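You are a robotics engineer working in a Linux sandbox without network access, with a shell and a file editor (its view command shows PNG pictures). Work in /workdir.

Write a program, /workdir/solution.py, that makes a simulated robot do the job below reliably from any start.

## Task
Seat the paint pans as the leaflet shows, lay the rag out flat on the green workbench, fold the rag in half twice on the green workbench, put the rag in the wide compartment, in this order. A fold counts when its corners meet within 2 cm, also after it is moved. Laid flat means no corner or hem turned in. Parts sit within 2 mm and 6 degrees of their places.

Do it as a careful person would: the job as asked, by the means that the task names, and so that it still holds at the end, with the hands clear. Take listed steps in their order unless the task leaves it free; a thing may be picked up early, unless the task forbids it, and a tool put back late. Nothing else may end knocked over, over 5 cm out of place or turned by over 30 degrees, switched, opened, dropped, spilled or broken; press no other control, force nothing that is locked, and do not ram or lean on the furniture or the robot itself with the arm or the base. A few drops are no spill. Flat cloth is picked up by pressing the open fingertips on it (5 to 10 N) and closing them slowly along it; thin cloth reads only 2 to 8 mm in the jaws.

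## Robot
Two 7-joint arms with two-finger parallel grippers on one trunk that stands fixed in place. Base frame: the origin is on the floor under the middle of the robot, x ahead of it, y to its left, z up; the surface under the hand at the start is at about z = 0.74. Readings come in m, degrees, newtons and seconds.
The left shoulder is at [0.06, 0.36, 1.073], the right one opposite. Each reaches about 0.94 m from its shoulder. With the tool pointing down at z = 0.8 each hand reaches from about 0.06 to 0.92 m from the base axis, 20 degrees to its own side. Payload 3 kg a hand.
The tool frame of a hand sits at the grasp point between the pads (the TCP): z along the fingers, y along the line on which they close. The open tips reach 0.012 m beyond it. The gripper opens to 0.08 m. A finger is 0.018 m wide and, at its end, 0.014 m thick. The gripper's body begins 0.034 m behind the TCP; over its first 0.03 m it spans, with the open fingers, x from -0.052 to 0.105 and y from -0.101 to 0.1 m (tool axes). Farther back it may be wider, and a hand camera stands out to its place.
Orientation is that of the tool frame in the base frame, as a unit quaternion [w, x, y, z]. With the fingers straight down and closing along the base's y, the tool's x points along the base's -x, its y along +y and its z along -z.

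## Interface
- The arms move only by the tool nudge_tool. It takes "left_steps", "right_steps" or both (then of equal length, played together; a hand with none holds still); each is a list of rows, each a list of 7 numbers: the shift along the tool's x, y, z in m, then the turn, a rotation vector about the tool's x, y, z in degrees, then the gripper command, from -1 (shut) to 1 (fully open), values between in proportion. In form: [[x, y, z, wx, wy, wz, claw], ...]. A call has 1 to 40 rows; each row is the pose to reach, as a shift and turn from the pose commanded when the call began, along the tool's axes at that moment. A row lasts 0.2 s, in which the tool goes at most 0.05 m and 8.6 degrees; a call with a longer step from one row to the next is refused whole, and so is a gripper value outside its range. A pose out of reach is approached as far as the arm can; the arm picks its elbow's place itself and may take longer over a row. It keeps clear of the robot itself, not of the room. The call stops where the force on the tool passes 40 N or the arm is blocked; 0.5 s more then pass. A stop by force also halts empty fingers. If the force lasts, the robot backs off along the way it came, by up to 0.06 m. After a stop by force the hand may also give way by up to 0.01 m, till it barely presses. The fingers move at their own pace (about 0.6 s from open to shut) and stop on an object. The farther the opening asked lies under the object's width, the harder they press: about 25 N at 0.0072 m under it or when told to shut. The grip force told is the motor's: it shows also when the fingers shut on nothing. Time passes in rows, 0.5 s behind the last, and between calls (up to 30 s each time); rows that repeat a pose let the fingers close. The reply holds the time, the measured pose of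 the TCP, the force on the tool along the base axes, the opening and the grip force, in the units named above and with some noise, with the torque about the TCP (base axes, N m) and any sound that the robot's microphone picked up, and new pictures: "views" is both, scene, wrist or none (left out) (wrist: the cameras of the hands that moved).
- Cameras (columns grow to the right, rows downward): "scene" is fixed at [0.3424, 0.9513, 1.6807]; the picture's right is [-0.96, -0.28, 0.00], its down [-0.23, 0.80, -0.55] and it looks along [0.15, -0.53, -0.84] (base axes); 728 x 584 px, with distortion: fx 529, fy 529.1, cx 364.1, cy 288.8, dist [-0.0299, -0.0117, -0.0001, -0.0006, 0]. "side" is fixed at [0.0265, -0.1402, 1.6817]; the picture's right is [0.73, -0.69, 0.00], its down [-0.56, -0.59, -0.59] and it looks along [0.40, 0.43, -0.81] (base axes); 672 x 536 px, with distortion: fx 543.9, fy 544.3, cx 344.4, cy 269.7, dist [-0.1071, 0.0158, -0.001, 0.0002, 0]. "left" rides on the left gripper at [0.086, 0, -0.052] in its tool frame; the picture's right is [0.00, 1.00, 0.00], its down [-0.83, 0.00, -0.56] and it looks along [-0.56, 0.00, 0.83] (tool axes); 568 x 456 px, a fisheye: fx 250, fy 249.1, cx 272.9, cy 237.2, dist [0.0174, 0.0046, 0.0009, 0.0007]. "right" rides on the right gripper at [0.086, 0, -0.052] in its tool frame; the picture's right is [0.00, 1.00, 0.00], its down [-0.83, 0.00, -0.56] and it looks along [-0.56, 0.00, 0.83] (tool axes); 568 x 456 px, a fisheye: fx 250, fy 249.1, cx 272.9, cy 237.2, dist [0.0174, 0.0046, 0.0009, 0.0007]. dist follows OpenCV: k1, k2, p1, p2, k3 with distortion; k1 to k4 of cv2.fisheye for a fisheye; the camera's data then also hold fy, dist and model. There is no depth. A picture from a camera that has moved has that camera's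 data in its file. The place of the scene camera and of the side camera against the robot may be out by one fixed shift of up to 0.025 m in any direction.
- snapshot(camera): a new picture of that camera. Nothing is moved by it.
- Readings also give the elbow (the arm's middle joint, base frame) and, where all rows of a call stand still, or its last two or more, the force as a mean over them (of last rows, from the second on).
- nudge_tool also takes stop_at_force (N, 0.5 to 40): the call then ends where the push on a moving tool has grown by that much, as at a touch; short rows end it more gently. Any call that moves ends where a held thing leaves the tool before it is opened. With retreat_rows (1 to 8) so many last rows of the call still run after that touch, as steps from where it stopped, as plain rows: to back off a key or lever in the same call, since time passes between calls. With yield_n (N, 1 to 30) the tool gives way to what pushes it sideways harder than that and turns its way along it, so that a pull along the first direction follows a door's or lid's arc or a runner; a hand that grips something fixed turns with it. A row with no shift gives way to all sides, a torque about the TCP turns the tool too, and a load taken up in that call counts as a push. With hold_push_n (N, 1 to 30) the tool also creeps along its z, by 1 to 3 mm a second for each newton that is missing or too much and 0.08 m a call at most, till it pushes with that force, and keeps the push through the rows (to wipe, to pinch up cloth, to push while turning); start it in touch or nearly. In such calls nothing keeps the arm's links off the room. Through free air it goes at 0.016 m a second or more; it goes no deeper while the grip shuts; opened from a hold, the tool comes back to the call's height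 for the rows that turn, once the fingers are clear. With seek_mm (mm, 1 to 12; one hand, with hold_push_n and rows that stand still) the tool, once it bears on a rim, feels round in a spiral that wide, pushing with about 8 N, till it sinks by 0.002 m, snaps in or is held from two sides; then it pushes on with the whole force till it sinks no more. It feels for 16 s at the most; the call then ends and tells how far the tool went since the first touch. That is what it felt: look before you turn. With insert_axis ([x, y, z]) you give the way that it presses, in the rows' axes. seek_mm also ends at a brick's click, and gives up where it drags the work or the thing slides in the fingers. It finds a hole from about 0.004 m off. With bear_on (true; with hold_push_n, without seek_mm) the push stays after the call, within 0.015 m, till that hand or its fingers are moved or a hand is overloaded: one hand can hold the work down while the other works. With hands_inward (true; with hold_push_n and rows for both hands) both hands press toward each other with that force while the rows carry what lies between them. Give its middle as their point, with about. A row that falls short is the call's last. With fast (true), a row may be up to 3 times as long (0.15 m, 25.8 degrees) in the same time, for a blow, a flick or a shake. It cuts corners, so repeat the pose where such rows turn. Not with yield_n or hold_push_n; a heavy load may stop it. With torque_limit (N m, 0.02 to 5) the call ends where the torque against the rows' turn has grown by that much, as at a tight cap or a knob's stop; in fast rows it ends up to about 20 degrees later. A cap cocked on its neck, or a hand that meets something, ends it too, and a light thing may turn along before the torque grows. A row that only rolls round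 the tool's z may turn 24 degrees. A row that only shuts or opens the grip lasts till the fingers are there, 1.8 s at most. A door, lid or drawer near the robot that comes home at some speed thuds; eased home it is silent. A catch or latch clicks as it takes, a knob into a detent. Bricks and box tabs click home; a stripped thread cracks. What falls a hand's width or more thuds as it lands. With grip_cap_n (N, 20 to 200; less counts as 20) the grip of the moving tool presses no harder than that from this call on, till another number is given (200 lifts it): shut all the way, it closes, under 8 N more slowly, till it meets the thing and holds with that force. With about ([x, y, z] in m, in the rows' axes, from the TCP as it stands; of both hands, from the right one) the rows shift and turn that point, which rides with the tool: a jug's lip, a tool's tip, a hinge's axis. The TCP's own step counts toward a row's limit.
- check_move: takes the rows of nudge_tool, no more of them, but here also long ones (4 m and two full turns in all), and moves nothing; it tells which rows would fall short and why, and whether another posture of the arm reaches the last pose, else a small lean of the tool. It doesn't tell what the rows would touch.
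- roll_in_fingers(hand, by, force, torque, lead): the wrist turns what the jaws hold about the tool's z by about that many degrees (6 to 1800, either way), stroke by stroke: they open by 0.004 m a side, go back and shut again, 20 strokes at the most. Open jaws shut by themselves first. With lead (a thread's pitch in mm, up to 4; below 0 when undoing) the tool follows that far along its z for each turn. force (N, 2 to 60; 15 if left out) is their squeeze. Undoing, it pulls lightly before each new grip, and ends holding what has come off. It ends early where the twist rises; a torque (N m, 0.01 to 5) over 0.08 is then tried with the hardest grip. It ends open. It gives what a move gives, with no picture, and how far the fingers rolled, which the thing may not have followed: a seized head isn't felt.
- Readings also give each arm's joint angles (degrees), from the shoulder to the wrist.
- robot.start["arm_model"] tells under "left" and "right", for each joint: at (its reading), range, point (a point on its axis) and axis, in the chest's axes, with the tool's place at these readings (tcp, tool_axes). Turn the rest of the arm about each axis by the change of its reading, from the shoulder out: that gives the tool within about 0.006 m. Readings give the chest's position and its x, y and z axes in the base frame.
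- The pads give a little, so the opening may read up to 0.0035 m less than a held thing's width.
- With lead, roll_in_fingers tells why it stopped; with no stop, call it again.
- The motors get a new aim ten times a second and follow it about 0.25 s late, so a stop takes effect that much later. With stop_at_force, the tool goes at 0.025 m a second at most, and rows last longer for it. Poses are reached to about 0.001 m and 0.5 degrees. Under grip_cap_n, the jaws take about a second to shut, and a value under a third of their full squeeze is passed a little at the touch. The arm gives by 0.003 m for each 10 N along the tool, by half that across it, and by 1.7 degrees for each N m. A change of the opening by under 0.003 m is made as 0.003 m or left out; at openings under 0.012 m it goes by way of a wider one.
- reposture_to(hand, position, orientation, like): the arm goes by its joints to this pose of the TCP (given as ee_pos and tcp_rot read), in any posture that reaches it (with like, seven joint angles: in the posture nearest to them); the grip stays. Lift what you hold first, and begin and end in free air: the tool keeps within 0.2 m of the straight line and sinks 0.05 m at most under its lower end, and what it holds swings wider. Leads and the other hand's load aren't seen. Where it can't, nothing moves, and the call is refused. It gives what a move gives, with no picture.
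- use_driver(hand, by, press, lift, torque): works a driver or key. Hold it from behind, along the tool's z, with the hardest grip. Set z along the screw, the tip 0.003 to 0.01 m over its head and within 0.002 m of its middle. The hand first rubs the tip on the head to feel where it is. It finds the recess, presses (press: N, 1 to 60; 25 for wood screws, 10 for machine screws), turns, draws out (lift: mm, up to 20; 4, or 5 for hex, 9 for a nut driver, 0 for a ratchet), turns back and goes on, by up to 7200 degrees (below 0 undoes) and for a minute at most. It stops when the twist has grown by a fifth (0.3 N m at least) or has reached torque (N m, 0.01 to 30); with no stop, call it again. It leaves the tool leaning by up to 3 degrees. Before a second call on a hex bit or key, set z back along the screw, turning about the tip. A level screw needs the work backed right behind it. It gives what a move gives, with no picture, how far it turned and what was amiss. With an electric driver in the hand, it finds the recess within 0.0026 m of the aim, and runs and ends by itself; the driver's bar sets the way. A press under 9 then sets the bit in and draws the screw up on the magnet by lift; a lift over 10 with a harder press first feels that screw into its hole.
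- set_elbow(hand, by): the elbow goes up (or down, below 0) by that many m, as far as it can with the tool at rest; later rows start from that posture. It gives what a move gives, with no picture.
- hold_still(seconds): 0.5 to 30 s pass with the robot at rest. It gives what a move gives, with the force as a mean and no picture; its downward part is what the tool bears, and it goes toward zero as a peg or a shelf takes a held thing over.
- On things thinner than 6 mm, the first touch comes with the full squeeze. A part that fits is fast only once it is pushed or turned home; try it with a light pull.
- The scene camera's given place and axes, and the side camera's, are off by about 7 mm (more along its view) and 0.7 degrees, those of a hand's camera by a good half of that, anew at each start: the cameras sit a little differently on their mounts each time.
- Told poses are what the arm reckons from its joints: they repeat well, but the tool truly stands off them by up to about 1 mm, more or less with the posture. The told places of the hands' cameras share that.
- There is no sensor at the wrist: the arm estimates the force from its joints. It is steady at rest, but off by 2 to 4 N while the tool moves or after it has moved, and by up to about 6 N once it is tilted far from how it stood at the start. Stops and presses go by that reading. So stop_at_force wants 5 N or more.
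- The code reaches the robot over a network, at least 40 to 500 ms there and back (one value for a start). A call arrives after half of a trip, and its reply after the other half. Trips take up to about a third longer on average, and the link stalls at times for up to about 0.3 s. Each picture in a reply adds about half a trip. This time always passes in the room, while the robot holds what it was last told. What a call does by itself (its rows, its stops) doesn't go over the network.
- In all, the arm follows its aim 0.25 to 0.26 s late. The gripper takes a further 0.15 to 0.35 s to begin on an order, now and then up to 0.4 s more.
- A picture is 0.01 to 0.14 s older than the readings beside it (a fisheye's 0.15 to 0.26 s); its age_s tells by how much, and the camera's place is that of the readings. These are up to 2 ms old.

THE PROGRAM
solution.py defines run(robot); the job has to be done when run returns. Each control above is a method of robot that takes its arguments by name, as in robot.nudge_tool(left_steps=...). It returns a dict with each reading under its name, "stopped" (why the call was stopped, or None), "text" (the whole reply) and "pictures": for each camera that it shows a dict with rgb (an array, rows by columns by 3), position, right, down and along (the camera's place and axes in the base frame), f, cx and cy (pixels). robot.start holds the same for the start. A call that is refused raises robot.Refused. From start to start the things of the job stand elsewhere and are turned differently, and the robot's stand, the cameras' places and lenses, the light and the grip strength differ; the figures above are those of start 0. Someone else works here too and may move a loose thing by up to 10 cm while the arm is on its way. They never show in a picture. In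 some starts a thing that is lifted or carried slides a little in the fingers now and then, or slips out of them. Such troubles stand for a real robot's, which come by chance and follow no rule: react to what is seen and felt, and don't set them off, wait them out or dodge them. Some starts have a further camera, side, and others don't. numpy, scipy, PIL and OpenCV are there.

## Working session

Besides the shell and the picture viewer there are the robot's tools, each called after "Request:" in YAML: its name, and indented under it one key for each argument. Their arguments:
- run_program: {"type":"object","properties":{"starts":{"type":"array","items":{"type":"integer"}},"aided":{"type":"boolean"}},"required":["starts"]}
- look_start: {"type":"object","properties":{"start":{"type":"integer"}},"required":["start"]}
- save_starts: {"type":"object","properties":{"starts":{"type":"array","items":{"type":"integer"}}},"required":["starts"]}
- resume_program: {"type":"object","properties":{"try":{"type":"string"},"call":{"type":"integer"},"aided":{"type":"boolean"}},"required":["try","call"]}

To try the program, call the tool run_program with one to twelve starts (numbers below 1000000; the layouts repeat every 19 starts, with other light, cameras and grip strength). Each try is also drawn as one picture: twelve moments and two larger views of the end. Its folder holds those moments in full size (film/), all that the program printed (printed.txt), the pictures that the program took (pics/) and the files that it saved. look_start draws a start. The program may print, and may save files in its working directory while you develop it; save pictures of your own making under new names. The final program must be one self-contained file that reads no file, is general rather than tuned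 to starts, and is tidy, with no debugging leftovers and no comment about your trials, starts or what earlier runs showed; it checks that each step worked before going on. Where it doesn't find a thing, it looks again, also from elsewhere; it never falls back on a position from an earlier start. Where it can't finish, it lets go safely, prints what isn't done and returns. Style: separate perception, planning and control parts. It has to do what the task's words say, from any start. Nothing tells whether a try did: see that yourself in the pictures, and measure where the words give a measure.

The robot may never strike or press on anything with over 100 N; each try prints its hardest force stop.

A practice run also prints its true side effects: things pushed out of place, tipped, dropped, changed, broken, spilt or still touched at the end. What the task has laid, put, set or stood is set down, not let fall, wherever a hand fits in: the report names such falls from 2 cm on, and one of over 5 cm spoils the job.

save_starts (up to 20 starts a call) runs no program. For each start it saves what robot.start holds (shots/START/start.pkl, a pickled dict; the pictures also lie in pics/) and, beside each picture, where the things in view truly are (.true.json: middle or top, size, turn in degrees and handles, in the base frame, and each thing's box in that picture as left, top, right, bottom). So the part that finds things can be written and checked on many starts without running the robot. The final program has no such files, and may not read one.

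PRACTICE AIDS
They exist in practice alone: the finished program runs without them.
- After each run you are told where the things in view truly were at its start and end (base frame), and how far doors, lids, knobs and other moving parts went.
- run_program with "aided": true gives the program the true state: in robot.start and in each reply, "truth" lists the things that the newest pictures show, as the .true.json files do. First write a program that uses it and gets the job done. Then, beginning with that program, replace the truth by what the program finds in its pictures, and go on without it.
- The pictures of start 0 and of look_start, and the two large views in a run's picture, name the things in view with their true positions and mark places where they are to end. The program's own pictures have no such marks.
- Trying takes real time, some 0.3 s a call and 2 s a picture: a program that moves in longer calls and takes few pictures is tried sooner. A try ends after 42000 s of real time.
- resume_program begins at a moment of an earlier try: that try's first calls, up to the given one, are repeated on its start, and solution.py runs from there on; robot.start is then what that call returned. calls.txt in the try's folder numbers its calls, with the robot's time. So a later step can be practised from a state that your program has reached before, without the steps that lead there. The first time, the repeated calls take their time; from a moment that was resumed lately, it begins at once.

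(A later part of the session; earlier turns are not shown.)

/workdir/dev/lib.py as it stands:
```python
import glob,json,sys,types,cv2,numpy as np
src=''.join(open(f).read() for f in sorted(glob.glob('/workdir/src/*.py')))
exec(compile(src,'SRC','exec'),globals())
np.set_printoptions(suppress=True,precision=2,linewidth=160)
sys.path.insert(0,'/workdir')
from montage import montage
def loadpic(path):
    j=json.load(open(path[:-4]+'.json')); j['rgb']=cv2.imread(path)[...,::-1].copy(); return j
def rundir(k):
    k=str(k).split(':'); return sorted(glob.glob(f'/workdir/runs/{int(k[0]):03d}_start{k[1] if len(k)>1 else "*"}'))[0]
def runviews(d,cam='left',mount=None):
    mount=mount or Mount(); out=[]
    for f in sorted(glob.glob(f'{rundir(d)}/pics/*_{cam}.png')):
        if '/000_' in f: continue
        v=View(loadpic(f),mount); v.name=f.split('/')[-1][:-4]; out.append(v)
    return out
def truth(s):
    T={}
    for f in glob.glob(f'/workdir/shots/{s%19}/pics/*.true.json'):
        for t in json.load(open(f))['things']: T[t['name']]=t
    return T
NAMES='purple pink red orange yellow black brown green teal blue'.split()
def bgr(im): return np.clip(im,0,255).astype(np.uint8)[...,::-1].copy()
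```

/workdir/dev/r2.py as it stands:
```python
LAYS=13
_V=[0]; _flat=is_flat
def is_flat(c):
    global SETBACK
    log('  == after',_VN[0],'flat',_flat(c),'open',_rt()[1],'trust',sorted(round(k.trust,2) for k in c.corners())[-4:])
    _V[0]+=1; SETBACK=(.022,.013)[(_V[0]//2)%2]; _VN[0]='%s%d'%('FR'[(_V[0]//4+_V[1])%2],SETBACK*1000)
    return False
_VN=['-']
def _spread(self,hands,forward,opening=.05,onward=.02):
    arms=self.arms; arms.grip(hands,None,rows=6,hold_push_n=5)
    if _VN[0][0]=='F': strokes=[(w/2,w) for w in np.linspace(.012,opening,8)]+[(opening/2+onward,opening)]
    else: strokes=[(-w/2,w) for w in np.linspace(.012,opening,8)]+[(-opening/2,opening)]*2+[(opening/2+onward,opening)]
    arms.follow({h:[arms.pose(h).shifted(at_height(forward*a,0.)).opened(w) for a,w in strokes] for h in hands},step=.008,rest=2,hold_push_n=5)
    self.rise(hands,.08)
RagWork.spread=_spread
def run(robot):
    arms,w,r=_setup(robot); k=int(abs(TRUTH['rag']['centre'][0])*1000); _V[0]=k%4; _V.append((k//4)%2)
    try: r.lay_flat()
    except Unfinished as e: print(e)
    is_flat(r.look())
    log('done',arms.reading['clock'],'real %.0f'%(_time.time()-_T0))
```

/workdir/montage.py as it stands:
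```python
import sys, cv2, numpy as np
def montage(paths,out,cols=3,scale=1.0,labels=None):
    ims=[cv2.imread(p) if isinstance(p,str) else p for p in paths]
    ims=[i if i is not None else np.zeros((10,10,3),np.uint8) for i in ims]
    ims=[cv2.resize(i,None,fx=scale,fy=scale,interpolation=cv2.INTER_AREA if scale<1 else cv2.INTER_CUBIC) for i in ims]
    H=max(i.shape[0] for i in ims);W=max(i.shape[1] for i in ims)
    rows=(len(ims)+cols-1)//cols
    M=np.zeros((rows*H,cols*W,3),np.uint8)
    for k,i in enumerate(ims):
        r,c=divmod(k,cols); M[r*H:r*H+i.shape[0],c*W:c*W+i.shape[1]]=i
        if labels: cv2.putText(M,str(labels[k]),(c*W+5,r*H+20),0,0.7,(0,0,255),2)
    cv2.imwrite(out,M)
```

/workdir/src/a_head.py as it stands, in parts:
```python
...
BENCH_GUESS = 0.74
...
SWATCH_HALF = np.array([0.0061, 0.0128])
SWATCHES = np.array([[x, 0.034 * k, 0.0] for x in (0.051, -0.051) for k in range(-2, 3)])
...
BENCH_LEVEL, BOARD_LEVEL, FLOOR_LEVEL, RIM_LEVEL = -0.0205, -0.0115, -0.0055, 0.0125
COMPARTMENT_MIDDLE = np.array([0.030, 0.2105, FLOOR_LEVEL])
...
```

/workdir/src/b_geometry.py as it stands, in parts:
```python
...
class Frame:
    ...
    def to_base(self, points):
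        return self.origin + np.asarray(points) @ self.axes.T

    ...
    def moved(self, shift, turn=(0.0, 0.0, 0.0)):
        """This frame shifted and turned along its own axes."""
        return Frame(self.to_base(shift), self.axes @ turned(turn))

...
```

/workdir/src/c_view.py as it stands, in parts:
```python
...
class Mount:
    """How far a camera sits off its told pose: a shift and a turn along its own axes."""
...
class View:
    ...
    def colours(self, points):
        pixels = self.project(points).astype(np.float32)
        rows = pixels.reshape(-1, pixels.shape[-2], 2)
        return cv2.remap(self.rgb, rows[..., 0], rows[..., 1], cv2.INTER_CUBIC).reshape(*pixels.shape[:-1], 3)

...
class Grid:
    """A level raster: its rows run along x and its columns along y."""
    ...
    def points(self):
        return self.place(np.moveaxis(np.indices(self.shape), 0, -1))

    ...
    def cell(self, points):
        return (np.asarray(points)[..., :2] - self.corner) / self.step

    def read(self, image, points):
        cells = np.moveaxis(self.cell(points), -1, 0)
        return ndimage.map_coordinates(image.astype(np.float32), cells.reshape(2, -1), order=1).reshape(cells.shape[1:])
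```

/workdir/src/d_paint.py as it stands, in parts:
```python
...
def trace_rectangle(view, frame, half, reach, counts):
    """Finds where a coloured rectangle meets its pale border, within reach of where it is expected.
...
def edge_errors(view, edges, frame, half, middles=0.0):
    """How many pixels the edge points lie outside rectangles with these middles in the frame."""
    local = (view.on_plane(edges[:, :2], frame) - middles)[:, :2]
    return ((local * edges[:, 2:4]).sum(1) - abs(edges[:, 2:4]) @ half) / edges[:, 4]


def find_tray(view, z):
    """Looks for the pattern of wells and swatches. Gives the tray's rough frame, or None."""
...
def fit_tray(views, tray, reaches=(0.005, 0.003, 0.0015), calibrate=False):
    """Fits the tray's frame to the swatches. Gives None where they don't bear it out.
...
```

Request:
run_program:
  starts: [0,5,9,12,14,16,17,18]
  aided: true

```text
start 0: the program ran to its end; ended at 627 s after 206 calls; force stops 0; side effects: none; picture: runs/028_start0/film.png
truly, at the start (base frame, m): yellow paint pan middle [0.408, 0.63, 0.756], turned 1.0 degrees; orange paint pan middle [0.345, 0.548, 0.756], turned 3.0 degrees; red paint pan middle [0.401, 0.475, 0.756], turned 6.0 degrees; pink paint pan middle [0.329, 0.401, 0.756], turned 2.0 degrees; purple paint pan middle [0.328, 0.757, 0.756], turned 31.0 degrees; blue paint pan middle [0.397, 0.383, 0.756], turned 150.0 degrees; teal paint pan middle [0.408, 0.548, 0.756], turned -3.0 degrees; green paint pan middle [0.321, 0.486, 0.756], turned 91.0 degrees; brown paint pan middle [0.306, 0.652, 0.751], turned -179.0 degrees; black paint pan middle [0.417, 0.722, 0.756], turned -11.0 degrees; rag middle [0.475, 0.019, 0.766], its own corners [[0.517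, 0.039, 0.741], [0.443, 0.127, 0.742], [0.529, 0.08, 0.78], [0.473, -0.075, 0.741]], 19% lying open; green workbench top [0.707, 0.518, 0.74], turned 90.0 degrees; wide compartment top [0.577, 0.642, 0.755], turned 90.0 degrees
truly, at the end (base frame, m): yellow paint pan middle [0.408, 0.63, 0.756], turned 1.0 degrees; orange paint pan middle [0.345, 0.548, 0.756], turned 3.0 degrees; red paint pan middle [0.401, 0.475, 0.756], turned 6.0 degrees; pink paint pan middle [0.329, 0.401, 0.756], turned 2.0 degrees; purple paint pan middle [0.328, 0.757, 0.756], turned 31.0 degrees; blue paint pan middle [0.397, 0.383, 0.756], turned 150.0 degrees; teal paint pan middle [0.408, 0.548, 0.756], turned -3.0 degrees; green paint pan middle [0.321, 0.486, 0.756], turned 91.0 degrees; brown paint pan middle [0.306, 0.652, 0.751], turned -179.0 degrees; black paint pan middle [0.417, 0.722, 0.756], turned -11.0 degrees; rag middle [0.554, 0.013, 0.742], its own corners [[0.676, -0.144, 0.741], [0.686, 0.166, 0.745], [0.405, 0.17, 0.741], [0.396, -0.137, 0.748]], 93% lying open; green workbench top [0.707, 0.518, 0.74], turned 90.0 degrees; wide compartment top [0.577, 0.642, 0.755], turned 90.0 degrees; blue t-shirt middle [0.765, -0.329, 0.735], its own corners (two of the hem, then the upper outer ends) [[0.77, -0.248, 0.702], [0.788, -0.324, 0.701], [0.667, -0.345, 0.701], [0.838, -0.268, 0.703]], the middle of its top edge [0.713, -0.42, 0.702], 17% lying open
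the rag does not lie flat

start 5: the program ran to its end; ended at 592 s after 211 calls; force stops 9, the hardest at 75 N; side effects: none; picture: runs/028_start5/film.png
truly, at the start (base frame, m): yellow paint pan middle [0.408, 0.73, 0.756], turned 1.0 degrees; orange paint pan middle [0.361, 0.651, 0.756], turned -3.0 degrees; red paint pan middle [0.408, 0.566, 0.756], turned 0.0 degrees; pink paint pan middle [0.307, 0.489, 0.753], turned 128.0 degrees; purple paint pan middle [0.335, 0.851, 0.756], turned -179.0 degrees; blue paint pan middle [0.408, 0.484, 0.756], turned 3.0 degrees; teal paint pan middle [0.408, 0.648, 0.756], turned -3.0 degrees; green paint pan middle [0.345, 0.566, 0.756], turned -1.0 degrees; brown paint pan middle [0.311, 0.763, 0.753], turned -22.0 degrees; black paint pan middle [0.409, 0.859, 0.756], turned -35.0 degrees; rag middle [0.544, 0.139, 0.765], its own corners [[0.593, 0.138, 0.741], [0.554, 0.255, 0.754], [0.568, 0.145, 0.792], [0.53, 0.005, 0.741]], 23% lying open; green workbench top [0.707, 0.618, 0.74], turned 90.0 degrees; wide compartment top [0.577, 0.742, 0.755], turned 90.0 degrees; paint board middle [0.515, 0.648, 0.75], turned -90.0 degrees; sketch box middle [0.577, 0.648, 0.761], turned -90.0 degrees; blue t-shirt middle [0.765, -0.229, 0.735], its own corners (two of the hem, then the upper outer ends) [[0.77, -0.148, 0.702], [0.788, -0.224, 0.701], [0.667, -0.245, 0.701], [0.838, -0.168, 0.703]], the middle of its top edge [0.712, -0.321, 0.702], 17% lying open
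truly, at the end (base frame, m): yellow paint pan middle [0.408, 0.73, 0.756], turned 1.0 degrees; orange paint pan middle [0.361, 0.651, 0.756], turned -3.0 degrees; red paint pan middle [0.408, 0.566, 0.756], turned 0.0 degrees; pink paint pan middle [0.307, 0.489, 0.753], turned 128.0 degrees; purple paint pan middle [0.335, 0.851, 0.756], turned -179.0 degrees; blue paint pan middle [0.408, 0.484, 0.756], turned 3.0 degrees; teal paint pan middle [0.408, 0.648, 0.756], turned -3.0 degrees; green paint pan middle [0.345, 0.566, 0.756], turned -1.0 degrees; brown paint pan middle [0.311, 0.763, 0.753], turned -22.0 degrees; black paint pan middle [0.409, 0.859, 0.756], turned -35.0 degrees; rag middle [0.561, 0.133, 0.742], its own corners [[0.698, 0.308, 0.741], [0.718, 0.013, 0.741], [0.424, -0.041, 0.741], [0.392, 0.268, 0.748]], 99% lying open; green workbench top [0.707, 0.618, 0.74], turned 90.0 degrees; wide compartment top [0.577, 0.742, 0.755], turned 90.0 degrees; blue t-shirt middle [0.765, -0.229, 0.735], its own corners (two of the hem, then the upper outer ends) [[0.77, -0.148, 0.702], [0.788, -0.224, 0.701], [0.667, -0.245, 0.701], [0.838, -0.168, 0.703]], the middle of its top edge [0.712, -0.321, 0.702], 17% lying open
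the rag does not lie flat

start 9: the program crashed; ended at 46 s after 19 calls; force stops 0; side effects: none; picture: runs/028_start9/film.png
truly, at the start (base frame, m): yellow paint pan middle [0.358, 0.68, 0.756], turned 1.0 degrees; orange paint pan middle [0.351, 0.761, 0.756], turned -89.0 degrees; red paint pan middle [0.358, 0.516, 0.756], turned 0.0 degrees; pink paint pan middle [0.295, 0.434, 0.756], turned 2.0 degrees; purple paint pan middle [0.261, 0.806, 0.753], turned -17.0 degrees; blue paint pan middle [0.358, 0.434, 0.756], turned 3.0 degrees; teal paint pan middle [0.343, 0.617, 0.756], turned -92.0 degrees; green paint pan middle [0.294, 0.5, 0.756], turned 37.0 degrees; brown paint pan middle [0.295, 0.68, 0.756], turned 0.0 degrees; black paint pan middle [0.358, 0.817, 0.756], turned -84.0 degrees; rag middle [0.504, 0.161, 0.765], its own corners [[0.563, 0.161, 0.755], [0.488, 0.246, 0.756], [0.531, 0.177, 0.814], [0.497, 0.041, 0.741]], 22% lying open; green workbench top [0.657, 0.568, 0.74], turned 90.0 degrees; wide compartment top [0.527, 0.691, 0.755], turned 90.0 degrees
truly, at the end (base frame, m): yellow paint pan middle [0.358, 0.68, 0.756], turned 1.0 degrees; orange paint pan middle [0.351, 0.761, 0.756], turned -89.0 degrees; red paint pan middle [0.358, 0.516, 0.756], turned 0.0 degrees; pink paint pan middle [0.295, 0.434, 0.756], turned 2.0 degrees; purple paint pan middle [0.261, 0.806, 0.753], turned -17.0 degrees; blue paint pan middle [0.358, 0.434, 0.756], turned 3.0 degrees; teal paint pan middle [0.343, 0.617, 0.756], turned -92.0 degrees; green paint pan middle [0.294, 0.5, 0.756], turned 37.0 degrees; brown paint pan middle [0.295, 0.68, 0.756], turned 0.0 degrees; black paint pan middle [0.358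, 0.817, 0.756], turned -84.0 degrees; rag middle [0.504, 0.161, 0.765], its own corners [[0.563, 0.161, 0.755], [0.488, 0.246, 0.756], [0.531, 0.177, 0.814], [0.497, 0.041, 0.741]], 22% lying open; green workbench top [0.657, 0.568, 0.74], turned 90.0 degrees; wide compartment top [0.527, 0.691, 0.755], turned 90.0 degrees; blue t-shirt middle [0.715, -0.279, 0.735], its own corners (two of the hem, then the upper outer ends) [[0.72, -0.198, 0.702], [0.738, -0.274, 0.701], [0.617, -0.295, 0.701], [0.788, -0.218, 0.703]], the middle of its top edge [0.662, -0.371, 0.702], 17% lying open
Traceback (most recent call last):
  File "solution.py", line 1689, in run
    arms,w,r=_setup(robot); k=int(abs(TRUTH['rag']['centre'][0])*1000); _V[0]=k%4; _V.append((k//4)%2)
             ~~~~~~^^^^^^^
  File "solution.py", line 1666, in _setup
    r=RagWork(arms,w.board); r.locate_bench(); return arms,w,r
                             ~~~~~~~~~~~~~~^^
  File "solution.py", line 1628, in g
    r=f(self,*a,**k)
  File "solution.py", line 1480, in locate_bench
    raise Unfinished("the free part of the workbench was not found")
<run_path>.Unfinished: the free part of the workbench was not found

start 12: the program ran to its end; ended at 619 s after 213 calls; force stops 0; side effects: none; picture: runs/028_start12/film.png
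truly, at the start (base frame, m): yellow paint pan middle [0.351, 0.723, 0.756], turned -44.0 degrees; orange paint pan middle [0.295, 0.648, 0.756], turned 3.0 degrees; red paint pan middle [0.358, 0.566, 0.756], turned 0.0 degrees; pink paint pan middle [0.295, 0.484, 0.756], turned 2.0 degrees; purple paint pan middle [0.254, 0.855, 0.747], turned 180.0 degrees; blue paint pan middle [0.373, 0.497, 0.756], turned 12.0 degrees; teal paint pan middle [0.356, 0.619, 0.756], turned -99.0 degrees; green paint pan middle [0.295, 0.566, 0.756], turned -1.0 degrees; brown paint pan middle [0.261, 0.717, 0.753], turned 37.0 degrees; black paint pan middle [0.328, 0.861, 0.756], turned 180.0 degrees; rag middle [0.463, 0.134, 0.766], its own corners [[0.511, 0.163, 0.745], [0.444, 0.236, 0.741], [0.508, 0.188, 0.777], [0.481, 0.026, 0.741]], 19% lying open; green workbench top [0.657, 0.618, 0.74], turned 90.0 degrees; wide compartment top [0.527, 0.741, 0.755], turned 90.0 degrees; blue t-shirt middle [0.715, -0.229, 0.735], its own corners (two of the hem, then the upper outer ends) [[0.72, -0.148, 0.702], [0.738, -0.224, 0.701], [0.617, -0.245, 0.701], [0.788, -0.168, 0.703]], the middle of its top edge [0.662, -0.321, 0.702], 17% lying open
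truly, at the end (base frame, m): yellow paint pan middle [0.351, 0.723, 0.756], turned -44.0 degrees; orange paint pan middle [0.295, 0.648, 0.756], turned 3.0 degrees; red paint pan middle [0.358, 0.566, 0.756], turned 0.0 degrees; pink paint pan middle [0.295, 0.484, 0.756], turned 2.0 degrees; purple paint pan middle [0.254, 0.855, 0.747], turned 180.0 degrees; blue paint pan middle [0.373, 0.497, 0.756], turned 12.0 degrees; teal paint pan middle [0.356, 0.619, 0.756], turned -99.0 degrees; green paint pan middle [0.295, 0.566, 0.756], turned -1.0 degrees; brown paint pan middle [0.261, 0.717, 0.753], turned 37.0 degrees; black paint pan middle [0.328, 0.861, 0.756], turned 180.0 degrees; rag middle [0.638, 0.109, 0.743], its own corners [[0.47, 0.253, 0.745], [0.5, -0.061, 0.742], [0.759, -0.031, 0.741], [0.776, 0.254, 0.741]], 91% lying open; green workbench top [0.657, 0.618, 0.74], turned 90.0 degrees; wide compartment top [0.527, 0.741, 0.755], turned 90.0 degrees; blue t-shirt middle [0.715, -0.229, 0.735], its own corners (two of the hem, then the upper outer ends) [[0.72, -0.148, 0.702], [0.738, -0.224, 0.701], [0.617, -0.245, 0.701], [0.788, -0.168, 0.703]], the middle of its top edge [0.662, -0.321, 0.702], 17% lying open
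the rag does not lie flat

start 14: the program ran to its end; ended at 626 s after 206 calls; force stops 0; side effects: none; picture: runs/028_start14/film.png
truly, at the start (base frame, m): yellow paint pan middle [0.351, 0.71, 0.756], turned 91.0 degrees; orange paint pan middle [0.293, 0.787, 0.756], turned -102.0 degrees; red paint pan middle [0.358, 0.577, 0.756], turned 90.0 degrees; pink paint pan middle [0.295, 0.484, 0.756], turned 2.0 degrees; purple paint pan middle [0.259, 0.86, 0.753], turned 108.0 degrees; blue paint pan middle [0.358, 0.484, 0.756], turned 3.0 degrees; teal paint pan middle [0.358, 0.648, 0.756], turned -3.0 degrees; green paint pan middle [0.258, 0.567, 0.753], turned 57.0 degrees; brown paint pan middle [0.295, 0.73, 0.756], turned 0.0 degrees; black paint pan middle [0.368, 0.83, 0.756], turned 96.0 degrees; rag middle [0.469, 0.101, 0.763], its own corners [[0.512, 0.124, 0.741], [0.423, 0.209, 0.752], [0.482, 0.105, 0.788], [0.483, -0.026, 0.741]], 25% lying open; green workbench top [0.657, 0.618, 0.74], turned 90.0 degrees; wide compartment top [0.527, 0.742, 0.755], turned 90.0 degrees; paint board middle [0.465, 0.648, 0.75], turned -90.0 degrees; sketch box middle [0.527, 0.648, 0.761], turned -90.0 degrees
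truly, at the end (base frame, m): yellow paint pan middle [0.351, 0.71, 0.756], turned 91.0 degrees; orange paint pan middle [0.293, 0.787, 0.756], turned -102.0 degrees; red paint pan middle [0.358, 0.577, 0.756], turned 90.0 degrees; pink paint pan middle [0.295, 0.484, 0.756], turned 2.0 degrees; purple paint pan middle [0.259, 0.86, 0.753], turned 108.0 degrees; blue paint pan middle [0.358, 0.484, 0.756], turned 3.0 degrees; teal paint pan middle [0.358, 0.648, 0.756], turned -3.0 degrees; green paint pan middle [0.258, 0.567, 0.753], turned 57.0 degrees; brown paint pan middle [0.295, 0.73, 0.756], turned 0.0 degrees; black paint pan middle [0.368, 0.83, 0.756], turned 96.0 degrees; rag middle [0.607, 0.118, 0.742], its own corners [[0.755, 0.262, 0.743], [0.449, 0.273, 0.741], [0.454, -0.043, 0.741], [0.767, -0.031, 0.748]], 95% lying open; green workbench top [0.657, 0.618, 0.74], turned 90.0 degrees; wide compartment top [0.527, 0.742, 0.755], turned 90.0 degrees; blue t-shirt middle [0.715, -0.229, 0.735], its own corners (two of the hem, then the upper outer ends) [[0.72, -0.148, 0.702], [0.738, -0.224, 0.701], [0.617, -0.245, 0.701], [0.788, -0.168, 0.703]], the middle of its top edge [0.662, -0.32, 0.702], 17% lying open
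the rag does not lie flat

start 16: the program ran to its end; ended at 624 s after 205 calls; force stops 0; side effects: none; picture: runs/028_start16/film.png
truly, at the start (base frame, m): yellow paint pan middle [0.408, 0.73, 0.756], turned 1.0 degrees; orange paint pan middle [0.309, 0.629, 0.753], turned 67.0 degrees; red paint pan middle [0.408, 0.566, 0.756], turned 0.0 degrees; pink paint pan middle [0.345, 0.484, 0.756], turned 2.0 degrees; purple paint pan middle [0.343, 0.825, 0.756], turned 126.0 degrees; blue paint pan middle [0.411, 0.507, 0.756], turned 82.0 degrees; teal paint pan middle [0.408, 0.648, 0.756], turned -3.0 degrees; green paint pan middle [0.345, 0.566, 0.756], turned -1.0 degrees; brown paint pan middle [0.361, 0.691, 0.756], turned 176.0 degrees; black paint pan middle [0.408, 0.812, 0.756], turned -2.0 degrees; rag middle [0.52, 0.154, 0.767], its own corners [[0.57, 0.168, 0.751], [0.513, 0.259, 0.742], [0.578, 0.207, 0.774], [0.569, 0.047, 0.742]], 20% lying open; green workbench top [0.707, 0.618, 0.74], turned 90.0 degrees; wide compartment top [0.577, 0.741, 0.755], turned 90.0 degrees; blue t-shirt middle [0.765, -0.229, 0.735], its own corners (two of the hem, then the upper outer ends) [[0.77, -0.148, 0.702], [0.788, -0.224, 0.701], [0.667, -0.245, 0.701], [0.838, -0.168, 0.703]], the middle of its top edge [0.712, -0.321, 0.702], 17% lying open; paint board middle [0.515, 0.648, 0.75], turned -90.0 degrees
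truly, at the end (base frame, m): yellow paint pan middle [0.408, 0.73, 0.756], turned 1.0 degrees; orange paint pan middle [0.309, 0.629, 0.753], turned 67.0 degrees; red paint pan middle [0.408, 0.566, 0.756], turned 0.0 degrees; pink paint pan middle [0.345, 0.484, 0.756], turned 2.0 degrees; purple paint pan middle [0.343, 0.825, 0.756], turned 126.0 degrees; blue paint pan middle [0.411, 0.507, 0.756], turned 82.0 degrees; teal paint pan middle [0.408, 0.648, 0.756], turned -3.0 degrees; green paint pan middle [0.345, 0.566, 0.756], turned -1.0 degrees; brown paint pan middle [0.361, 0.691, 0.756], turned 176.0 degrees; black paint pan middle [0.408, 0.812, 0.756], turned -2.0 degrees; rag middle [0.616, 0.109, 0.742], its own corners [[0.775, -0.044, 0.741], [0.471, -0.052, 0.741], [0.455, 0.258, 0.741], [0.766, 0.268, 0.744]], 100% lying open; green workbench top [0.707, 0.618, 0.74], turned 90.0 degrees; wide compartment top [0.577, 0.741, 0.755], turned 90.0 degrees; blue t-shirt middle [0.765, -0.229, 0.735], its own corners (two of the hem, then the upper outer ends) [[0.77, -0.148, 0.702], [0.788, -0.224, 0.701], [0.667, -0.245, 0.701], [0.838, -0.168, 0.703]], the middle of its top edge [0.712, -0.321, 0.702], 17% lying open
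the rag does not lie flat

start 17: the program ran to its end; ended at 634 s after 214 calls; force stops 0; side effects: none; picture: runs/028_start17/film.png
truly, at the start (base frame, m): yellow paint pan middle [0.458, 0.68, 0.756], turned 1.0 degrees; orange paint pan middle [0.395, 0.598, 0.756], turned 3.0 degrees; red paint pan middle [0.458, 0.516, 0.756], turned 0.0 degrees; pink paint pan middle [0.365, 0.439, 0.755], turned 68.0 degrees; purple paint pan middle [0.405, 0.795, 0.756], turned 77.0 degrees; blue paint pan middle [0.458, 0.434, 0.756], turned 3.0 degrees; teal paint pan middle [0.458, 0.598, 0.756], turned -3.0 degrees; green paint pan middle [0.36, 0.519, 0.752], turned 180.0 degrees; brown paint pan middle [0.361, 0.705, 0.753], turned -27.0 degrees; black paint pan middle [0.458, 0.762, 0.756], turned -2.0 degrees; rag middle [0.51, 0.124, 0.768], its own corners [[0.561, 0.139, 0.743], [0.503, 0.202, 0.76], [0.581, 0.139, 0.794], [0.533, 0.0, 0.741]], 21% lying open; green workbench top [0.757, 0.568, 0.74], turned 90.0 degrees; wide compartment top [0.627, 0.691, 0.755], turned 90.0 degrees; paint board middle [0.565, 0.598, 0.75], turned -90.0 degrees; sketch box middle [0.627, 0.598, 0.761], turned -90.0 degrees
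truly, at the end (base frame, m): yellow paint pan middle [0.458, 0.68, 0.756], turned 1.0 degrees; orange paint pan middle [0.395, 0.598, 0.756], turned 3.0 degrees; red paint pan middle [0.458, 0.516, 0.756], turned 0.0 degrees; pink paint pan middle [0.365, 0.439, 0.755], turned 68.0 degrees; purple paint pan middle [0.405, 0.795, 0.756], turned 77.0 degrees; blue paint pan middle [0.458, 0.434, 0.756], turned 3.0 degrees; teal paint pan middle [0.458, 0.598, 0.756], turned -3.0 degrees; green paint pan middle [0.36, 0.519, 0.752], turned 180.0 degrees; brown paint pan middle [0.361, 0.705, 0.753], turned -27.0 degrees; black paint pan middle [0.458, 0.762, 0.756], turned -2.0 degrees; rag middle [0.559, 0.063, 0.742], its own corners [[0.715, 0.218, 0.743], [0.403, 0.221, 0.741], [0.399, -0.093, 0.741], [0.713, -0.095, 0.741]], 100% lying open; green workbench top [0.757, 0.568, 0.74], turned 90.0 degrees; wide compartment top [0.627, 0.691, 0.755], turned 90.0 degrees; blue t-shirt middle [0.815, -0.279, 0.735], its own corners (two of the hem, then the upper outer ends) [[0.82, -0.198, 0.702], [0.838, -0.274, 0.701], [0.717, -0.295, 0.701], [0.888, -0.218, 0.703]], the middle of its top edge [0.762, -0.371, 0.702], 17% lying open
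the rag does not lie flat

start 18: the program ran to its end; ended at 620 s after 203 calls; force stops 0; side effects: none; picture: runs/028_start18/film.png
truly, at the start (base frame, m): yellow paint pan middle [0.358, 0.68, 0.756], turned 1.0 degrees; orange paint pan middle [0.295, 0.598, 0.756], turned 3.0 degrees; red paint pan middle [0.358, 0.516, 0.756], turned 0.0 degrees; pink paint pan middle [0.295, 0.434, 0.756], turned 2.0 degrees; purple paint pan middle [0.261, 0.807, 0.753], turned -10.0 degrees; blue paint pan middle [0.358, 0.434, 0.756], turned 3.0 degrees; teal paint pan middle [0.358, 0.598, 0.756], turned -3.0 degrees; green paint pan middle [0.291, 0.53, 0.756], turned 87.0 degrees; brown paint pan middle [0.303, 0.707, 0.756], turned -21.0 degrees; black paint pan middle [0.331, 0.807, 0.756], turned 47.0 degrees; rag middle [0.442, 0.09, 0.762], its own corners [[0.488, 0.096, 0.741], [0.459, 0.203, 0.749], [0.449, 0.103, 0.786], [0.429, -0.042, 0.741]], 26% lying open; green workbench top [0.657, 0.568, 0.74], turned 90.0 degrees; wide compartment top [0.527, 0.692, 0.755], turned 90.0 degrees
truly, at the end (base frame, m): yellow paint pan middle [0.358, 0.68, 0.756], turned 1.0 degrees; orange paint pan middle [0.295, 0.598, 0.756], turned 3.0 degrees; red paint pan middle [0.358, 0.516, 0.756], turned 0.0 degrees; pink paint pan middle [0.295, 0.434, 0.756], turned 2.0 degrees; purple paint pan middle [0.261, 0.807, 0.753], turned -10.0 degrees; blue paint pan middle [0.358, 0.434, 0.756], turned 3.0 degrees; teal paint pan middle [0.358, 0.598, 0.756], turned -3.0 degrees; green paint pan middle [0.291, 0.53, 0.756], turned 87.0 degrees; brown paint pan middle [0.303, 0.707, 0.756], turned -21.0 degrees; black paint pan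 middle [0.331, 0.807, 0.756], turned 47.0 degrees; rag middle [0.616, 0.07, 0.742], its own corners [[0.469, 0.235, 0.741], [0.467, -0.065, 0.749], [0.763, -0.093, 0.741], [0.779, 0.219, 0.741]], 100% lying open; green workbench top [0.657, 0.568, 0.74], turned 90.0 degrees; wide compartment top [0.527, 0.692, 0.755], turned 90.0 degrees; blue t-shirt middle [0.715, -0.279, 0.735], its own corners (two of the hem, then the upper outer ends) [[0.72, -0.198, 0.702], [0.738, -0.274, 0.701], [0.617, -0.295, 0.701], [0.788, -0.218, 0.703]], the middle of its top edge [0.663, -0.37, 0.702], 17% lying open
the rag does not lie flat
```

```bash
cd /workdir
for s in 0 5 12 14 16 17 18; do echo "$s: $(grep '== after' runs/028_start$s/log.txt | awk '{printf "%s:%s%s ", $4,$8,($6=="True"?"*":"")}') $(tail -1 runs/028_start$s/log.txt)"; done; grep -v 'look\|== after\|taut\|changed by as' runs/028_start5/log.txt | cut -c1-170 | head -60; grep -h 'FAILED\|SHORT\|LAY BY\|UNWIND\|pinch False' runs/028_start{0,12,14,16,17,18}/log.txt | cut -c1-220 | head -30
```

```text
0: -:0.19 R22:0.48 R22:0.9 R13:0.99 R13:0.96 F22:0.96 F22:0.99* F13:0.97 F13:0.93 R22:0.98 R22:1.0 R13:1.0 R13:1.0 F22:0.93  [206] done 626.9 real 1155
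5: -:0.23 F22:0.44 F13:0.44 F13:0.42 R22:0.43 R22:0.44 R13:0.58 R13:0.73 F22:0.84 F22:0.9 F13:0.98 F13:0.88 R22:0.99 R22:0.99  [211] done 591.9 real 1176
12: -:0.19 F22:0.33 F22:0.35 F13:0.68 F13:0.95 R22:0.99* R22:0.91 R13:0.95 R13:0.99 F22:0.98* F22:0.95 F13:0.9 F13:0.96 R22:0.91  [213] done 618.9 real 1163
14: -:0.25 R13:0.43 R13:0.83 F22:0.88 F22:1.0* F13:0.89 F13:0.99 R22:0.99* R22:0.98 R13:0.99* R13:0.99 F22:0.98* F22:1.0* F13:0.95  [206] done 625.5 real 1162
16: -:0.2 F22:0.35 F13:0.83 F13:0.98 R22:0.99 R22:0.99 R13:0.98 R13:0.97 F22:1.0* F22:1.0 F13:0.96 F13:1.0* R22:0.98 R22:1.0  [205] done 623.6 real 1105
17: -:0.21 R13:0.3 F22:0.3 F22:0.42 F13:0.94 F13:0.98 R22:0.99 R22:0.99 R13:1.0 R13:0.95 F22:0.98* F22:0.96 F13:0.93 F13:1.0*  [214] done 633.3 real 1121
18: -:0.26 F13:0.4 R22:0.81 R22:0.99* R13:0.92 R13:1.0 F22:1.0 F22:1.0 F13:0.66 F13:0.98 R22:1.0 R22:1.0 R13:0.95 R13:1.0  [203] done 620.0 real 1077
[13] bench [ 0.28 -0.09  0.73] [1.08 0.4  0.73]
[17]   plan stretch 0.16 out [ 1.  -0.1]
[22]   pinch True l [545 227 752] y-90 w7.7 z755 r [515  49 752] y91 w2.6 z754  c1@30 c3@46
[32]   plan hem 0.15 out [0.9 0.4]
[37]   pinch True l [715 262 752] y-78 w4.4 z758 r [717 -31 752] y127 w4.0 z756  c1@34 c3@45
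[48]   plan hem 0.33 out [-0.6 -0.8]
[53]   pinch True l [574 116 752] y-38 w6.4 z755 r [764 -12 752] y146 w4.8 z756  c2@17 c3@44
[65]   plan hem 0.23 out [ 0.5 -0.9]
[68]    stopped: in row 3 (right hand): the force on the tool passed its limit at 48 N (the reading
[70]   pinch False l [626 189 752] y-139 w5.9 z758 r [406  23 752] y21 w0.0 z756  c1@20 c3@47
[76]   plan hem 0.43 out [-1.   0.1]
[81]   pinch True l [429 217 752] y-90 w6.6 z755 r [415  -1 752] y81 w6.6 z754  c0@29 c3@33
[93]   plan hem 0.31 out [ 0.5 -0.8]
[98]   pinch True l [643 213 752] y-137 w2.0 z757 r [419  33 752] y21 w3.3 z756  c1@23 c3@31
[107]   plan hem 0.40 out [-0.5 -0.9]
[110]    stopped: in row 3 (right hand): the force on the tool passed its limit at 43 N (the reading
[112]   pinch True l [489 134 752] y-44 w2.4 z754 r [714   7 752] y168 w6.6 z755  c0@29 c3@59
[124]   plan hem 0.62 out [-1.   0.1]
[127]    stopped: in row 3 (right hand): the force on the tool passed its limit at 68 N (the reading
[128]    stopped: in row 7 (left hand): the force on the tool passed its limit at 52 N (the readings
[129]   pinch True l [417 230 752] y-105 w2.2 z754 r [392 -31 752] y92 w3.7 z754  c0@24 c3@11
[138]   plan stretch 0.10 out [ 1.  -0.2]
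[141]    stopped: in row 3 (left hand): the force on the tool passed its limit at 49 N (the readings
[143]   pinch True l [640 208 752] y-111 w7.5 z755 r [600 -40 752] y88 w7.5 z754  c1@18 c2@41
[153]   plan hem 0.79 out [-1.   0.1]
[156]    stopped: in row 3 (left hand): the force on the tool passed its limit at 56 N (the readings
[158]   pinch True l [533 285 752] y-99 w5.5 z754 r [521  15 752] y89 w5.1 z754  c0@20 c3@30
[168]   plan hem 0.92 out [-0.2 -1. ]
[171]    stopped: in row 3 (left hand): the force on the tool passed its limit at 75 N (the readings
[173]   pinch True l [402  -8 752] y-9 w5.3 z754 r [687 -36 752] y171 w2.4 z754  c3@33 c2@39
[182]   plan hem 0.96 out [ 1.  -0.1]
[185]    stopped: in row 3 (right hand): the force on the tool passed its limit at 41 N (the reading
[187]   pinch True l [685 256 752] y-94 w5.9 z754 r [682   3 752] y87 w2.4 z754  c0@38 c1@47
[197]   plan hem 0.80 out [-1.   0.1]
[200]    stopped: in row 3 (right hand): the force on the tool passed its limit at 53 N (the reading
[202]   pinch True l [511 251 752] y-96 w5.7 z754 r [490 -11 752] y89 w4.6 z754  c3@21 c2@37
[211] done 591.9 real 1176
[121] UNWIND left [-7.0, -24.1, -0.1, 151.3, -0.2, 52.9, -36.8]
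[15] UNWIND left [-22.7, -28.4, -1.1, 154.9, -0.8, 53.6, -53.0]
[42]   LAY BY ONE ['left']
[115] UNWIND left [-22.8, -28.6, -0.9, 155.2, -0.5, 53.1, -53.3]
[108] UNWIND left [-22.6, -28.3, -0.8, 154.8, -0.6, 53.3, -53.0]
[107] UNWIND left [-20.7, -19.6, -0.3, 147.5, 0.1, 52.0, -51.2]
[44]   LAY BY ONE ['right']
[51]    SHORT right hand out of reach, approached as far as the arm can: row 10 (row 10: the arm is stretched; short by 0.003 m and 0.0 degrees)
[130] UNWIND left [-13.7, -13.3, 1.0, 141.5, 0.2, 51.8, -42.6]
[15] UNWIND left [-16.4, -31.8, 0.2, 157.5, 0.2, 54.4, -46.3]
[126]    SHORT left hand out of reach, approached as far as the arm can: row 4 (row 4: the arm would meet the other arm; short by 0.011 m and 0.0 degrees)
[127]    SHORT left hand out of reach, approached as far as the arm can: row 1 (row 1: the arm would meet the other arm; short by 0.015 m and 3.0 degrees)
[128]    SHORT left hand out of reach, approached as far as the arm can: row 1 (row 1: the arm would meet the other arm; short by 0.012 m and 2.0 degrees)
[131]    SHORT left hand out of reach, approached as far as the arm can: row 3 (row 3: the arm would meet the other arm; short by 0.011 m and 0.0 degrees)
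[132]    SHORT left hand out of reach, approached as far as the arm can: row 2 (row 2: the arm would meet the other arm; short by 0.015 m and 1.0 degrees)
[132] TRAVEL FAILED [('left', '[ 653   65 1067] y0', '[378 -54 928] y-2'), ('right', '[ 397 -262 1021] y30', '[647 -68 941] y168')]
[139] UNWIND right [16.2, -31.7, 0.0, 157.5, 0.1, 54.4, -14.0]
[169]    SHORT left hand out of reach, approached as far as the arm can: row 13 (row 13: the arm would meet the other arm; short by 0.004 m and 2.0 degrees)
[169] APPROACH FAILED [('left', '[489 -73 759] y2', '[492 -46 890] y-10'), ('right', '[750 -61 759] y186', '[750 -85 890] y172')]
[169]   pinch False l [489 -73 759] y2 w42.4 z890 r [750 -61 759] y186 w42.9 z890  c2@38 c3@41
```

```bash
cd /workdir && python - <<'E'
exec(open('dev/lib.py').read())
vs=runviews('28:9'); montage([bgr(v.rgb) for v in vs[-3:]],'v/a.png',3,.8)
for v in vs[-3:]:
    im=v.colours(Grid([.7,.0],.05,.74,.01).points()); print(im.mean((0,1)))
E
```

```text
[78.71 84.9  67.54]
[76.26 82.26 65.58]
[74.42 79.94 63.33]
```

View /workdir/v/a.png

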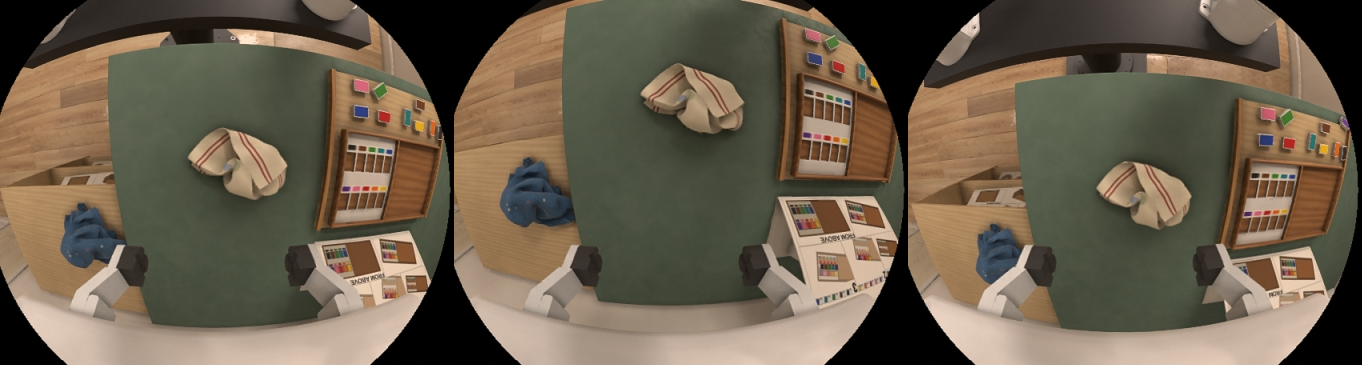

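```bash
cd /workdir && sed -n '/^def find_tray/,/^def colour_distance/p' src/d_paint.py; sed -n 1,75p src/d_paint.py
```

```text
def find_tray(view, z):
    """Looks for the pattern of wells and swatches. Gives the tray's rough frame, or None."""
    grid = Grid(view.camera.origin, 0.42, z, 0.002)
    points = grid.points()
    pale = cv2.GaussianBlur(view.colours(points).min(-1) * view.shows(points), (0, 0), 1.0)
    stamp = Grid((0.0, 0.0), 0.14, 0.0, grid.step)
    middle = at_height((TRAY_LOW + TRAY_HIGH) / 2, 0.0)
    best_score, best = 0.62, None
    for yaw in range(-180, 180, 5):
        local = (stamp.points() @ turned(UP * yaw) + middle)[..., None, :2]
        dark = ((abs(local - WELLS[:, :2]) < WELL_HALF).all(-1) | (abs(local - SWATCHES[:, :2]) < SWATCH_HALF).all(-1))
        mask = ((local[..., 0, :] > TRAY_LOW) & (local[..., 0, :] < TRAY_HIGH)).all(-1)
        pattern = cv2.GaussianBlur((~dark.any(-1)).astype(np.float32), (0, 0), 1.0)
        scores = cv2.matchTemplate(pale, pattern, cv2.TM_CCOEFF_NORMED, mask=mask.astype(np.float32))
        scores[~(abs(scores) <= 1.0)] = 0.0
        cell = np.array(np.unravel_index(scores.argmax(), scores.shape))
        if scores.max() > best_score:
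            best_score = scores.max()
            best = Frame.level(grid.place(cell + stamp.cell((0.0, 0.0))), yaw).moved(-middle)
    return best


def fit_tray(views, tray, reaches=(0.005, 0.003, 0.0015), calibrate=False):
    """Fits the tray's frame to the swatches. Gives None where they don't bear it out.

    With calibrate, the error of the camera's mount is fitted along with it.
    """
    mount = views[0].mount

    def placed(change):
        return tray.moved(change[:3], UP * change[3])

    def errors(change):
        if calibrate:
            mount.error = change[4:]
        parts = [edge_errors(view, edges, placed(change), SWATCH_HALF, middles) for view, edges, middles in traces]
        return np.concatenate(parts)

    def with_prior(change):
        return np.concatenate([errors(change), change / prior])

    scales = np.array([0.001] * 3 + [0.3] + ([0.001] * 3 + [0.3] * 3 if calibrate else []))
    prior = scales * 20
    for reach in reaches:
        traces = []
        for view in views:
            edges = [trace_rectangle(view, tray.moved(middle), SWATCH_HALF, reach, (5, 3)) for middle in SWATCHES]
            traces.append((view, np.concatenate(edges), np.repeat(SWATCHES, [len(e) for e in edges], axis=0)))
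        if sum(len(edges) for _, edges, _ in traces) < 40 * len(views):
            return None
        start = np.concatenate([np.zeros(4), mount.error if calibrate else []])
        change = least_squares(with_prior, start, x_scale=scales, loss="cauchy", f_scale=300 * reach).x
        agreeing = np.sum(abs(errors(change)) < 0.8)
        tray = placed(change)
    return tray if agreeing >= 40 * len(views) else None


def colour_distance(seen, swatch):


# ======================================================================================
# Perception: the tray and the pans
# ======================================================================================

BLOOM = 0.17  # pixels by which a pale area spreads into a dark one


def patch_colour(view, frame, half):
    spots = np.array([[a * half[0], b * half[1], 0.0] for a, b in product(np.linspace(-0.6, 0.6, 5), repeat=2)])
    return np.median(view.colours(frame.to_base(spots)), axis=0)


def trace_rectangle(view, frame, half, reach, counts):
    """Finds where a coloured rectangle meets its pale border, within reach of where it is expected.

    Gives a row for each edge point: its pixel, its outward normal, and metres per pixel there.
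    """
    inside = patch_colour(view, frame, half)
    weights = np.array([0.3, 0.59, 0.11])
    if inside @ weights > 110:
        weights = np.clip(inside.max() + 10 - inside, 1, None)
        weights = weights / weights.sum()
    offsets = np.linspace(-reach, reach, 61)
    step = offsets[1] - offsets[0]
    found = []
    for axis, side in product((0, 1), (1, -1)):
        normal, along = side * np.eye(3)[axis], np.eye(3)[1 - axis]
        feet = half[axis] * normal + np.linspace(-1, 1, counts[axis])[:, None] * (half[1 - axis] - 0.003) * along
        lines = feet[:, None] + offsets[:, None] * normal
        shade = np.mean([view.colours(frame.to_base(lines + s * along)) for s in (-0.0007, 0, 0.0007)], 0) @ weights
        ends = view.project(frame.to_base(lines[len(lines) // 2, [0, -1]]))
        scale = 2 * reach / max(length(ends[1] - ends[0]), 1.0)
        slope = ndimage.gaussian_filter1d(shade, 0.7 * scale / step, order=1, mode="nearest") * scale / step
        for foot, values, rise, seen in zip(feet, shade, slope, view.shows(frame.to_base(feet))):
            peaks = np.flatnonzero((rise[1:-1] > rise[:-2]) & (rise[1:-1] >= rise[2:])
                                   & (rise[1:-1] > max(5.0, 0.5 * rise.max()))) + 1
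            if not seen or not len(peaks):
                continue
            contrast = values - inside @ weights
            if abs(contrast[:peaks[0]]).min() < 30 and contrast[peaks[0]:].max() > 28:
                before, peak, after = rise[peaks[0] - 1:peaks[0] + 2]
                offset = offsets[peaks[0]] + step * (before - after) / (2 * (before - 2 * peak + after))
                edge = foot + (offset + BLOOM * scale) * normal
                found.append([*view.project(frame.to_base(edge)), *normal[:2], scale])
    return np.array(found).reshape(-1, 5)


def edge_errors(view, edges, frame, half, middles=0.0):
    """How many pixels the edge points lie outside rectangles with these middles in the frame."""
    local = (view.on_plane(edges[:, :2], frame) - middles)[:, :2]
    return ((local * edges[:, 2:4]).sum(1) - abs(edges[:, 2:4]) @ half) / edges[:, 4]


def find_tray(view, z):
    """Looks for the pattern of wells and swatches. Gives the tray's rough frame, or None."""
    grid = Grid(view.camera.origin, 0.42, z, 0.002)
    points = grid.points()
    pale = cv2.GaussianBlur(view.colours(points).min(-1) * view.shows(points), (0, 0), 1.0)
    stamp = Grid((0.0, 0.0), 0.14, 0.0, grid.step)
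    middle = at_height((TRAY_LOW + TRAY_HIGH) / 2, 0.0)
    best_score, best = 0.62, None
    for yaw in range(-180, 180, 5):
        local = (stamp.points() @ turned(UP * yaw) + middle)[..., None, :2]
        dark = ((abs(local - WELLS[:, :2]) < WELL_HALF).all(-1) | (abs(local - SWATCHES[:, :2]) < SWATCH_HALF).all(-1))
        mask = ((local[..., 0, :] > TRAY_LOW) & (local[..., 0, :] < TRAY_HIGH)).all(-1)
        pattern = cv2.GaussianBlur((~dark.any(-1)).astype(np.float32), (0, 0), 1.0)
        scores = cv2.matchTemplate(pale, pattern, cv2.TM_CCOEFF_NORMED, mask=mask.astype(np.float32))
        scores[~(abs(scores) <= 1.0)] = 0.0
        cell = np.array(np.unravel_index(scores.argmax(), scores.shape))
        if scores.max() > best_score:
            best_score = scores.max()
            best = Frame.level(grid.place(cell + stamp.cell((0.0, 0.0))), yaw).moved(-middle)
    return best
```

```bash
cd /workdir && cat > dev/cal_test.py <<'E'
exec(open('/workdir/dev/lib.py').read())
def calib(run):
    m=Mount(); vs=runviews(run,mount=m)[:5]
    t=find_tray(vs[0],BENCH_GUESS-BENCH_LEVEL); t1=fit_tray(vs[:1],t) or t
    t2=fit_tray(vs,t1,(0.006,0.006,0.003,0.0015),calibrate=True)
    return vs,m,t,t1,t2
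if __name__=='__main__':
  for run in sys.argv[1:]:
    vs,m,t,t1,t2=calib(run); c=np.array(truth(int(run.split(':')[1]))['wide compartment']['top']); true=c-COMPARTMENT_MIDDLE
    print(run,'first',(t1.origin-true)*1e3,'cal',None if t2 is None else (t2.origin-true)*1e3,'mount',m.error[:3]*1e3,m.error[3:])
E
python dev/cal_test.py 28:0 28:5 27:5 28:9 28:12 28:14 27:14 28:16 28:17 28:18 27:1 27:3 27:8 27:11
```

```text
28:0 first [-1.58  1.6   3.96] cal [-1.03  0.16  0.37] mount [-0.19 -1.71  3.46] [ 0.02 -0.19 -0.21]
28:5 first [-6.29  1.65 -6.25] cal [-7.39  5.25 -6.95] mount [ 2.16 -1.33  1.91] [-0.02  0.18 -0.37]
27:5 first [-5.4   1.77 -6.31] cal [-7.11  5.16 -3.34] mount [ 2.04 -0.22 -1.26] [-0.06  0.18 -0.06]
28:9 first [ 1.04 -4.64 -2.09] cal [-0.17 -0.49  0.56] mount [ 0.43  0.44 -4.17] [-0.02  0.58  0.14]
28:12 first [-3.4   0.13  1.66] cal [-0.25 -0.14  0.22] mount [-1.12  0.1   3.03] [-0.31  0.11  0.27]
28:14 first [ 0.68  2.25 -0.32] cal [ 1.27 -1.03  0.38] mount [-4.39  1.25 -0.73] [ 0.08  0.18 -0.36]
27:14 first [0.85 2.45 0.09] cal [ 1.19 -0.96  0.39] mount [-3.9   1.42 -0.73] [ 0.15  0.07 -0.16]
28:16 first [-4.8   0.66  0.06] cal [-0.74  0.23 -0.06] mount [1.76 1.81 2.61] [-0.23 -0.31  0.16]Traceback (most recent call last):
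  File "/workdir/dev/cal_test.py", line 9, in <module>
    vs,m,t,t1,t2=calib(run); c=np.array(truth(int(run.split(':')[1]))['wide compartment']['top']); true=c-COMPARTMENT_MIDDLE
                 ~~~~~^^^^^
  File "/workdir/dev/cal_test.py", line 4, in calib
    t=find_tray(vs[0],BENCH_GUESS-BENCH_LEVEL); t1=fit_tray(vs[:1],t) or t
                                                   ~~~~~~~~^^^^^^^^^^
  File "SRC", line 357, in fit_tray
AttributeError: 'NoneType' object has no attribute 'moved'
```

```bash
cd /workdir && python - <<'E'
exec(open('dev/cal_test.py').read().split("if __name__")[0])
vs,m,t,t1,t2=calib('28:5'); print(t2.origin,t2.yaw)
ims=[]
for v in vs:
    g=Grid(t2.origin+[.02,0,0],.14,t2.origin[2],.0008); im=bgr(v.colours(g.points()))
    n=0;E=[]
    for mid in SWATCHES:
        e=trace_rectangle(v,t2.moved(mid),SWATCH_HALF,.0015,(5,3)); E+=list(edge_errors(v,e,t2.moved(mid),SWATCH_HALF)) if len(e) else []
        for c,h in ((mid,SWATCH_HALF),):
            q=[g.cell(t2.to_base(c+[a*h[0],b*h[1],0]))[::-1] for a,b in((1,1),(1,-1),(-1,-1),(-1,1))]
            cv2.polylines(im,[np.round(q).astype(np.int32)],True,(255,0,255),1)
    print(v.name,len(E),np.std(E),v.told.origin); ims.append(im)
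v=runviews('28:17')[0]; ims.append(cv2.resize(bgr(v.rgb),(436,350))[:,43:393])
montage(ims,'v/a.png',3,1.2)
E
cat runs/028_start5/pics/003_left.json | head -40 | tr -d '\n '; echo; head -14 runs/028_start5/calls.txt
```

```text
[0.54 0.54 0.75] 0.06495650204401117
003_left 99 0.08927647472177348 [0.31 0.55 1.08]
006_left 68 0.35654890077981943 [0.54 0.46 0.91]
008_left 160 0.2555752323100262 [0.5  0.53 0.92]
011_left 18 0.5809929300103106 [0.55 0.56 0.93]
013_left 26 0.456459716454105 [0.55 0.63 0.9 ]
{"position":[0.3148,0.5497,1.0752],"right":[0.0017,1.0,0.0031],"down":[0.8528,-0.0031,0.5222],"along":[0.5222,0.0018,-0.8528],"f":250.0,"cx":272.9,"cy":237.2,"fy":249.1,"dist":[0.0174,0.0046,0.0009,0.0007],"model":"fisheye","age_s":0.177}
1 1.8 s nudge_tool
2 3.5 s nudge_tool
3 3.6 s snapshot
4 9.6 s nudge_tool
5 9.6 s snapshot
6 13.2 s nudge_tool
7 13.3 s snapshot
8 17.3 s nudge_tool
9 17.4 s snapshot
10 19.6 s nudge_tool
11 19.6 s snapshot
12 24.1 s nudge_tool
13 24.1 s snapshot
14 26.2 s nudge_tool
```

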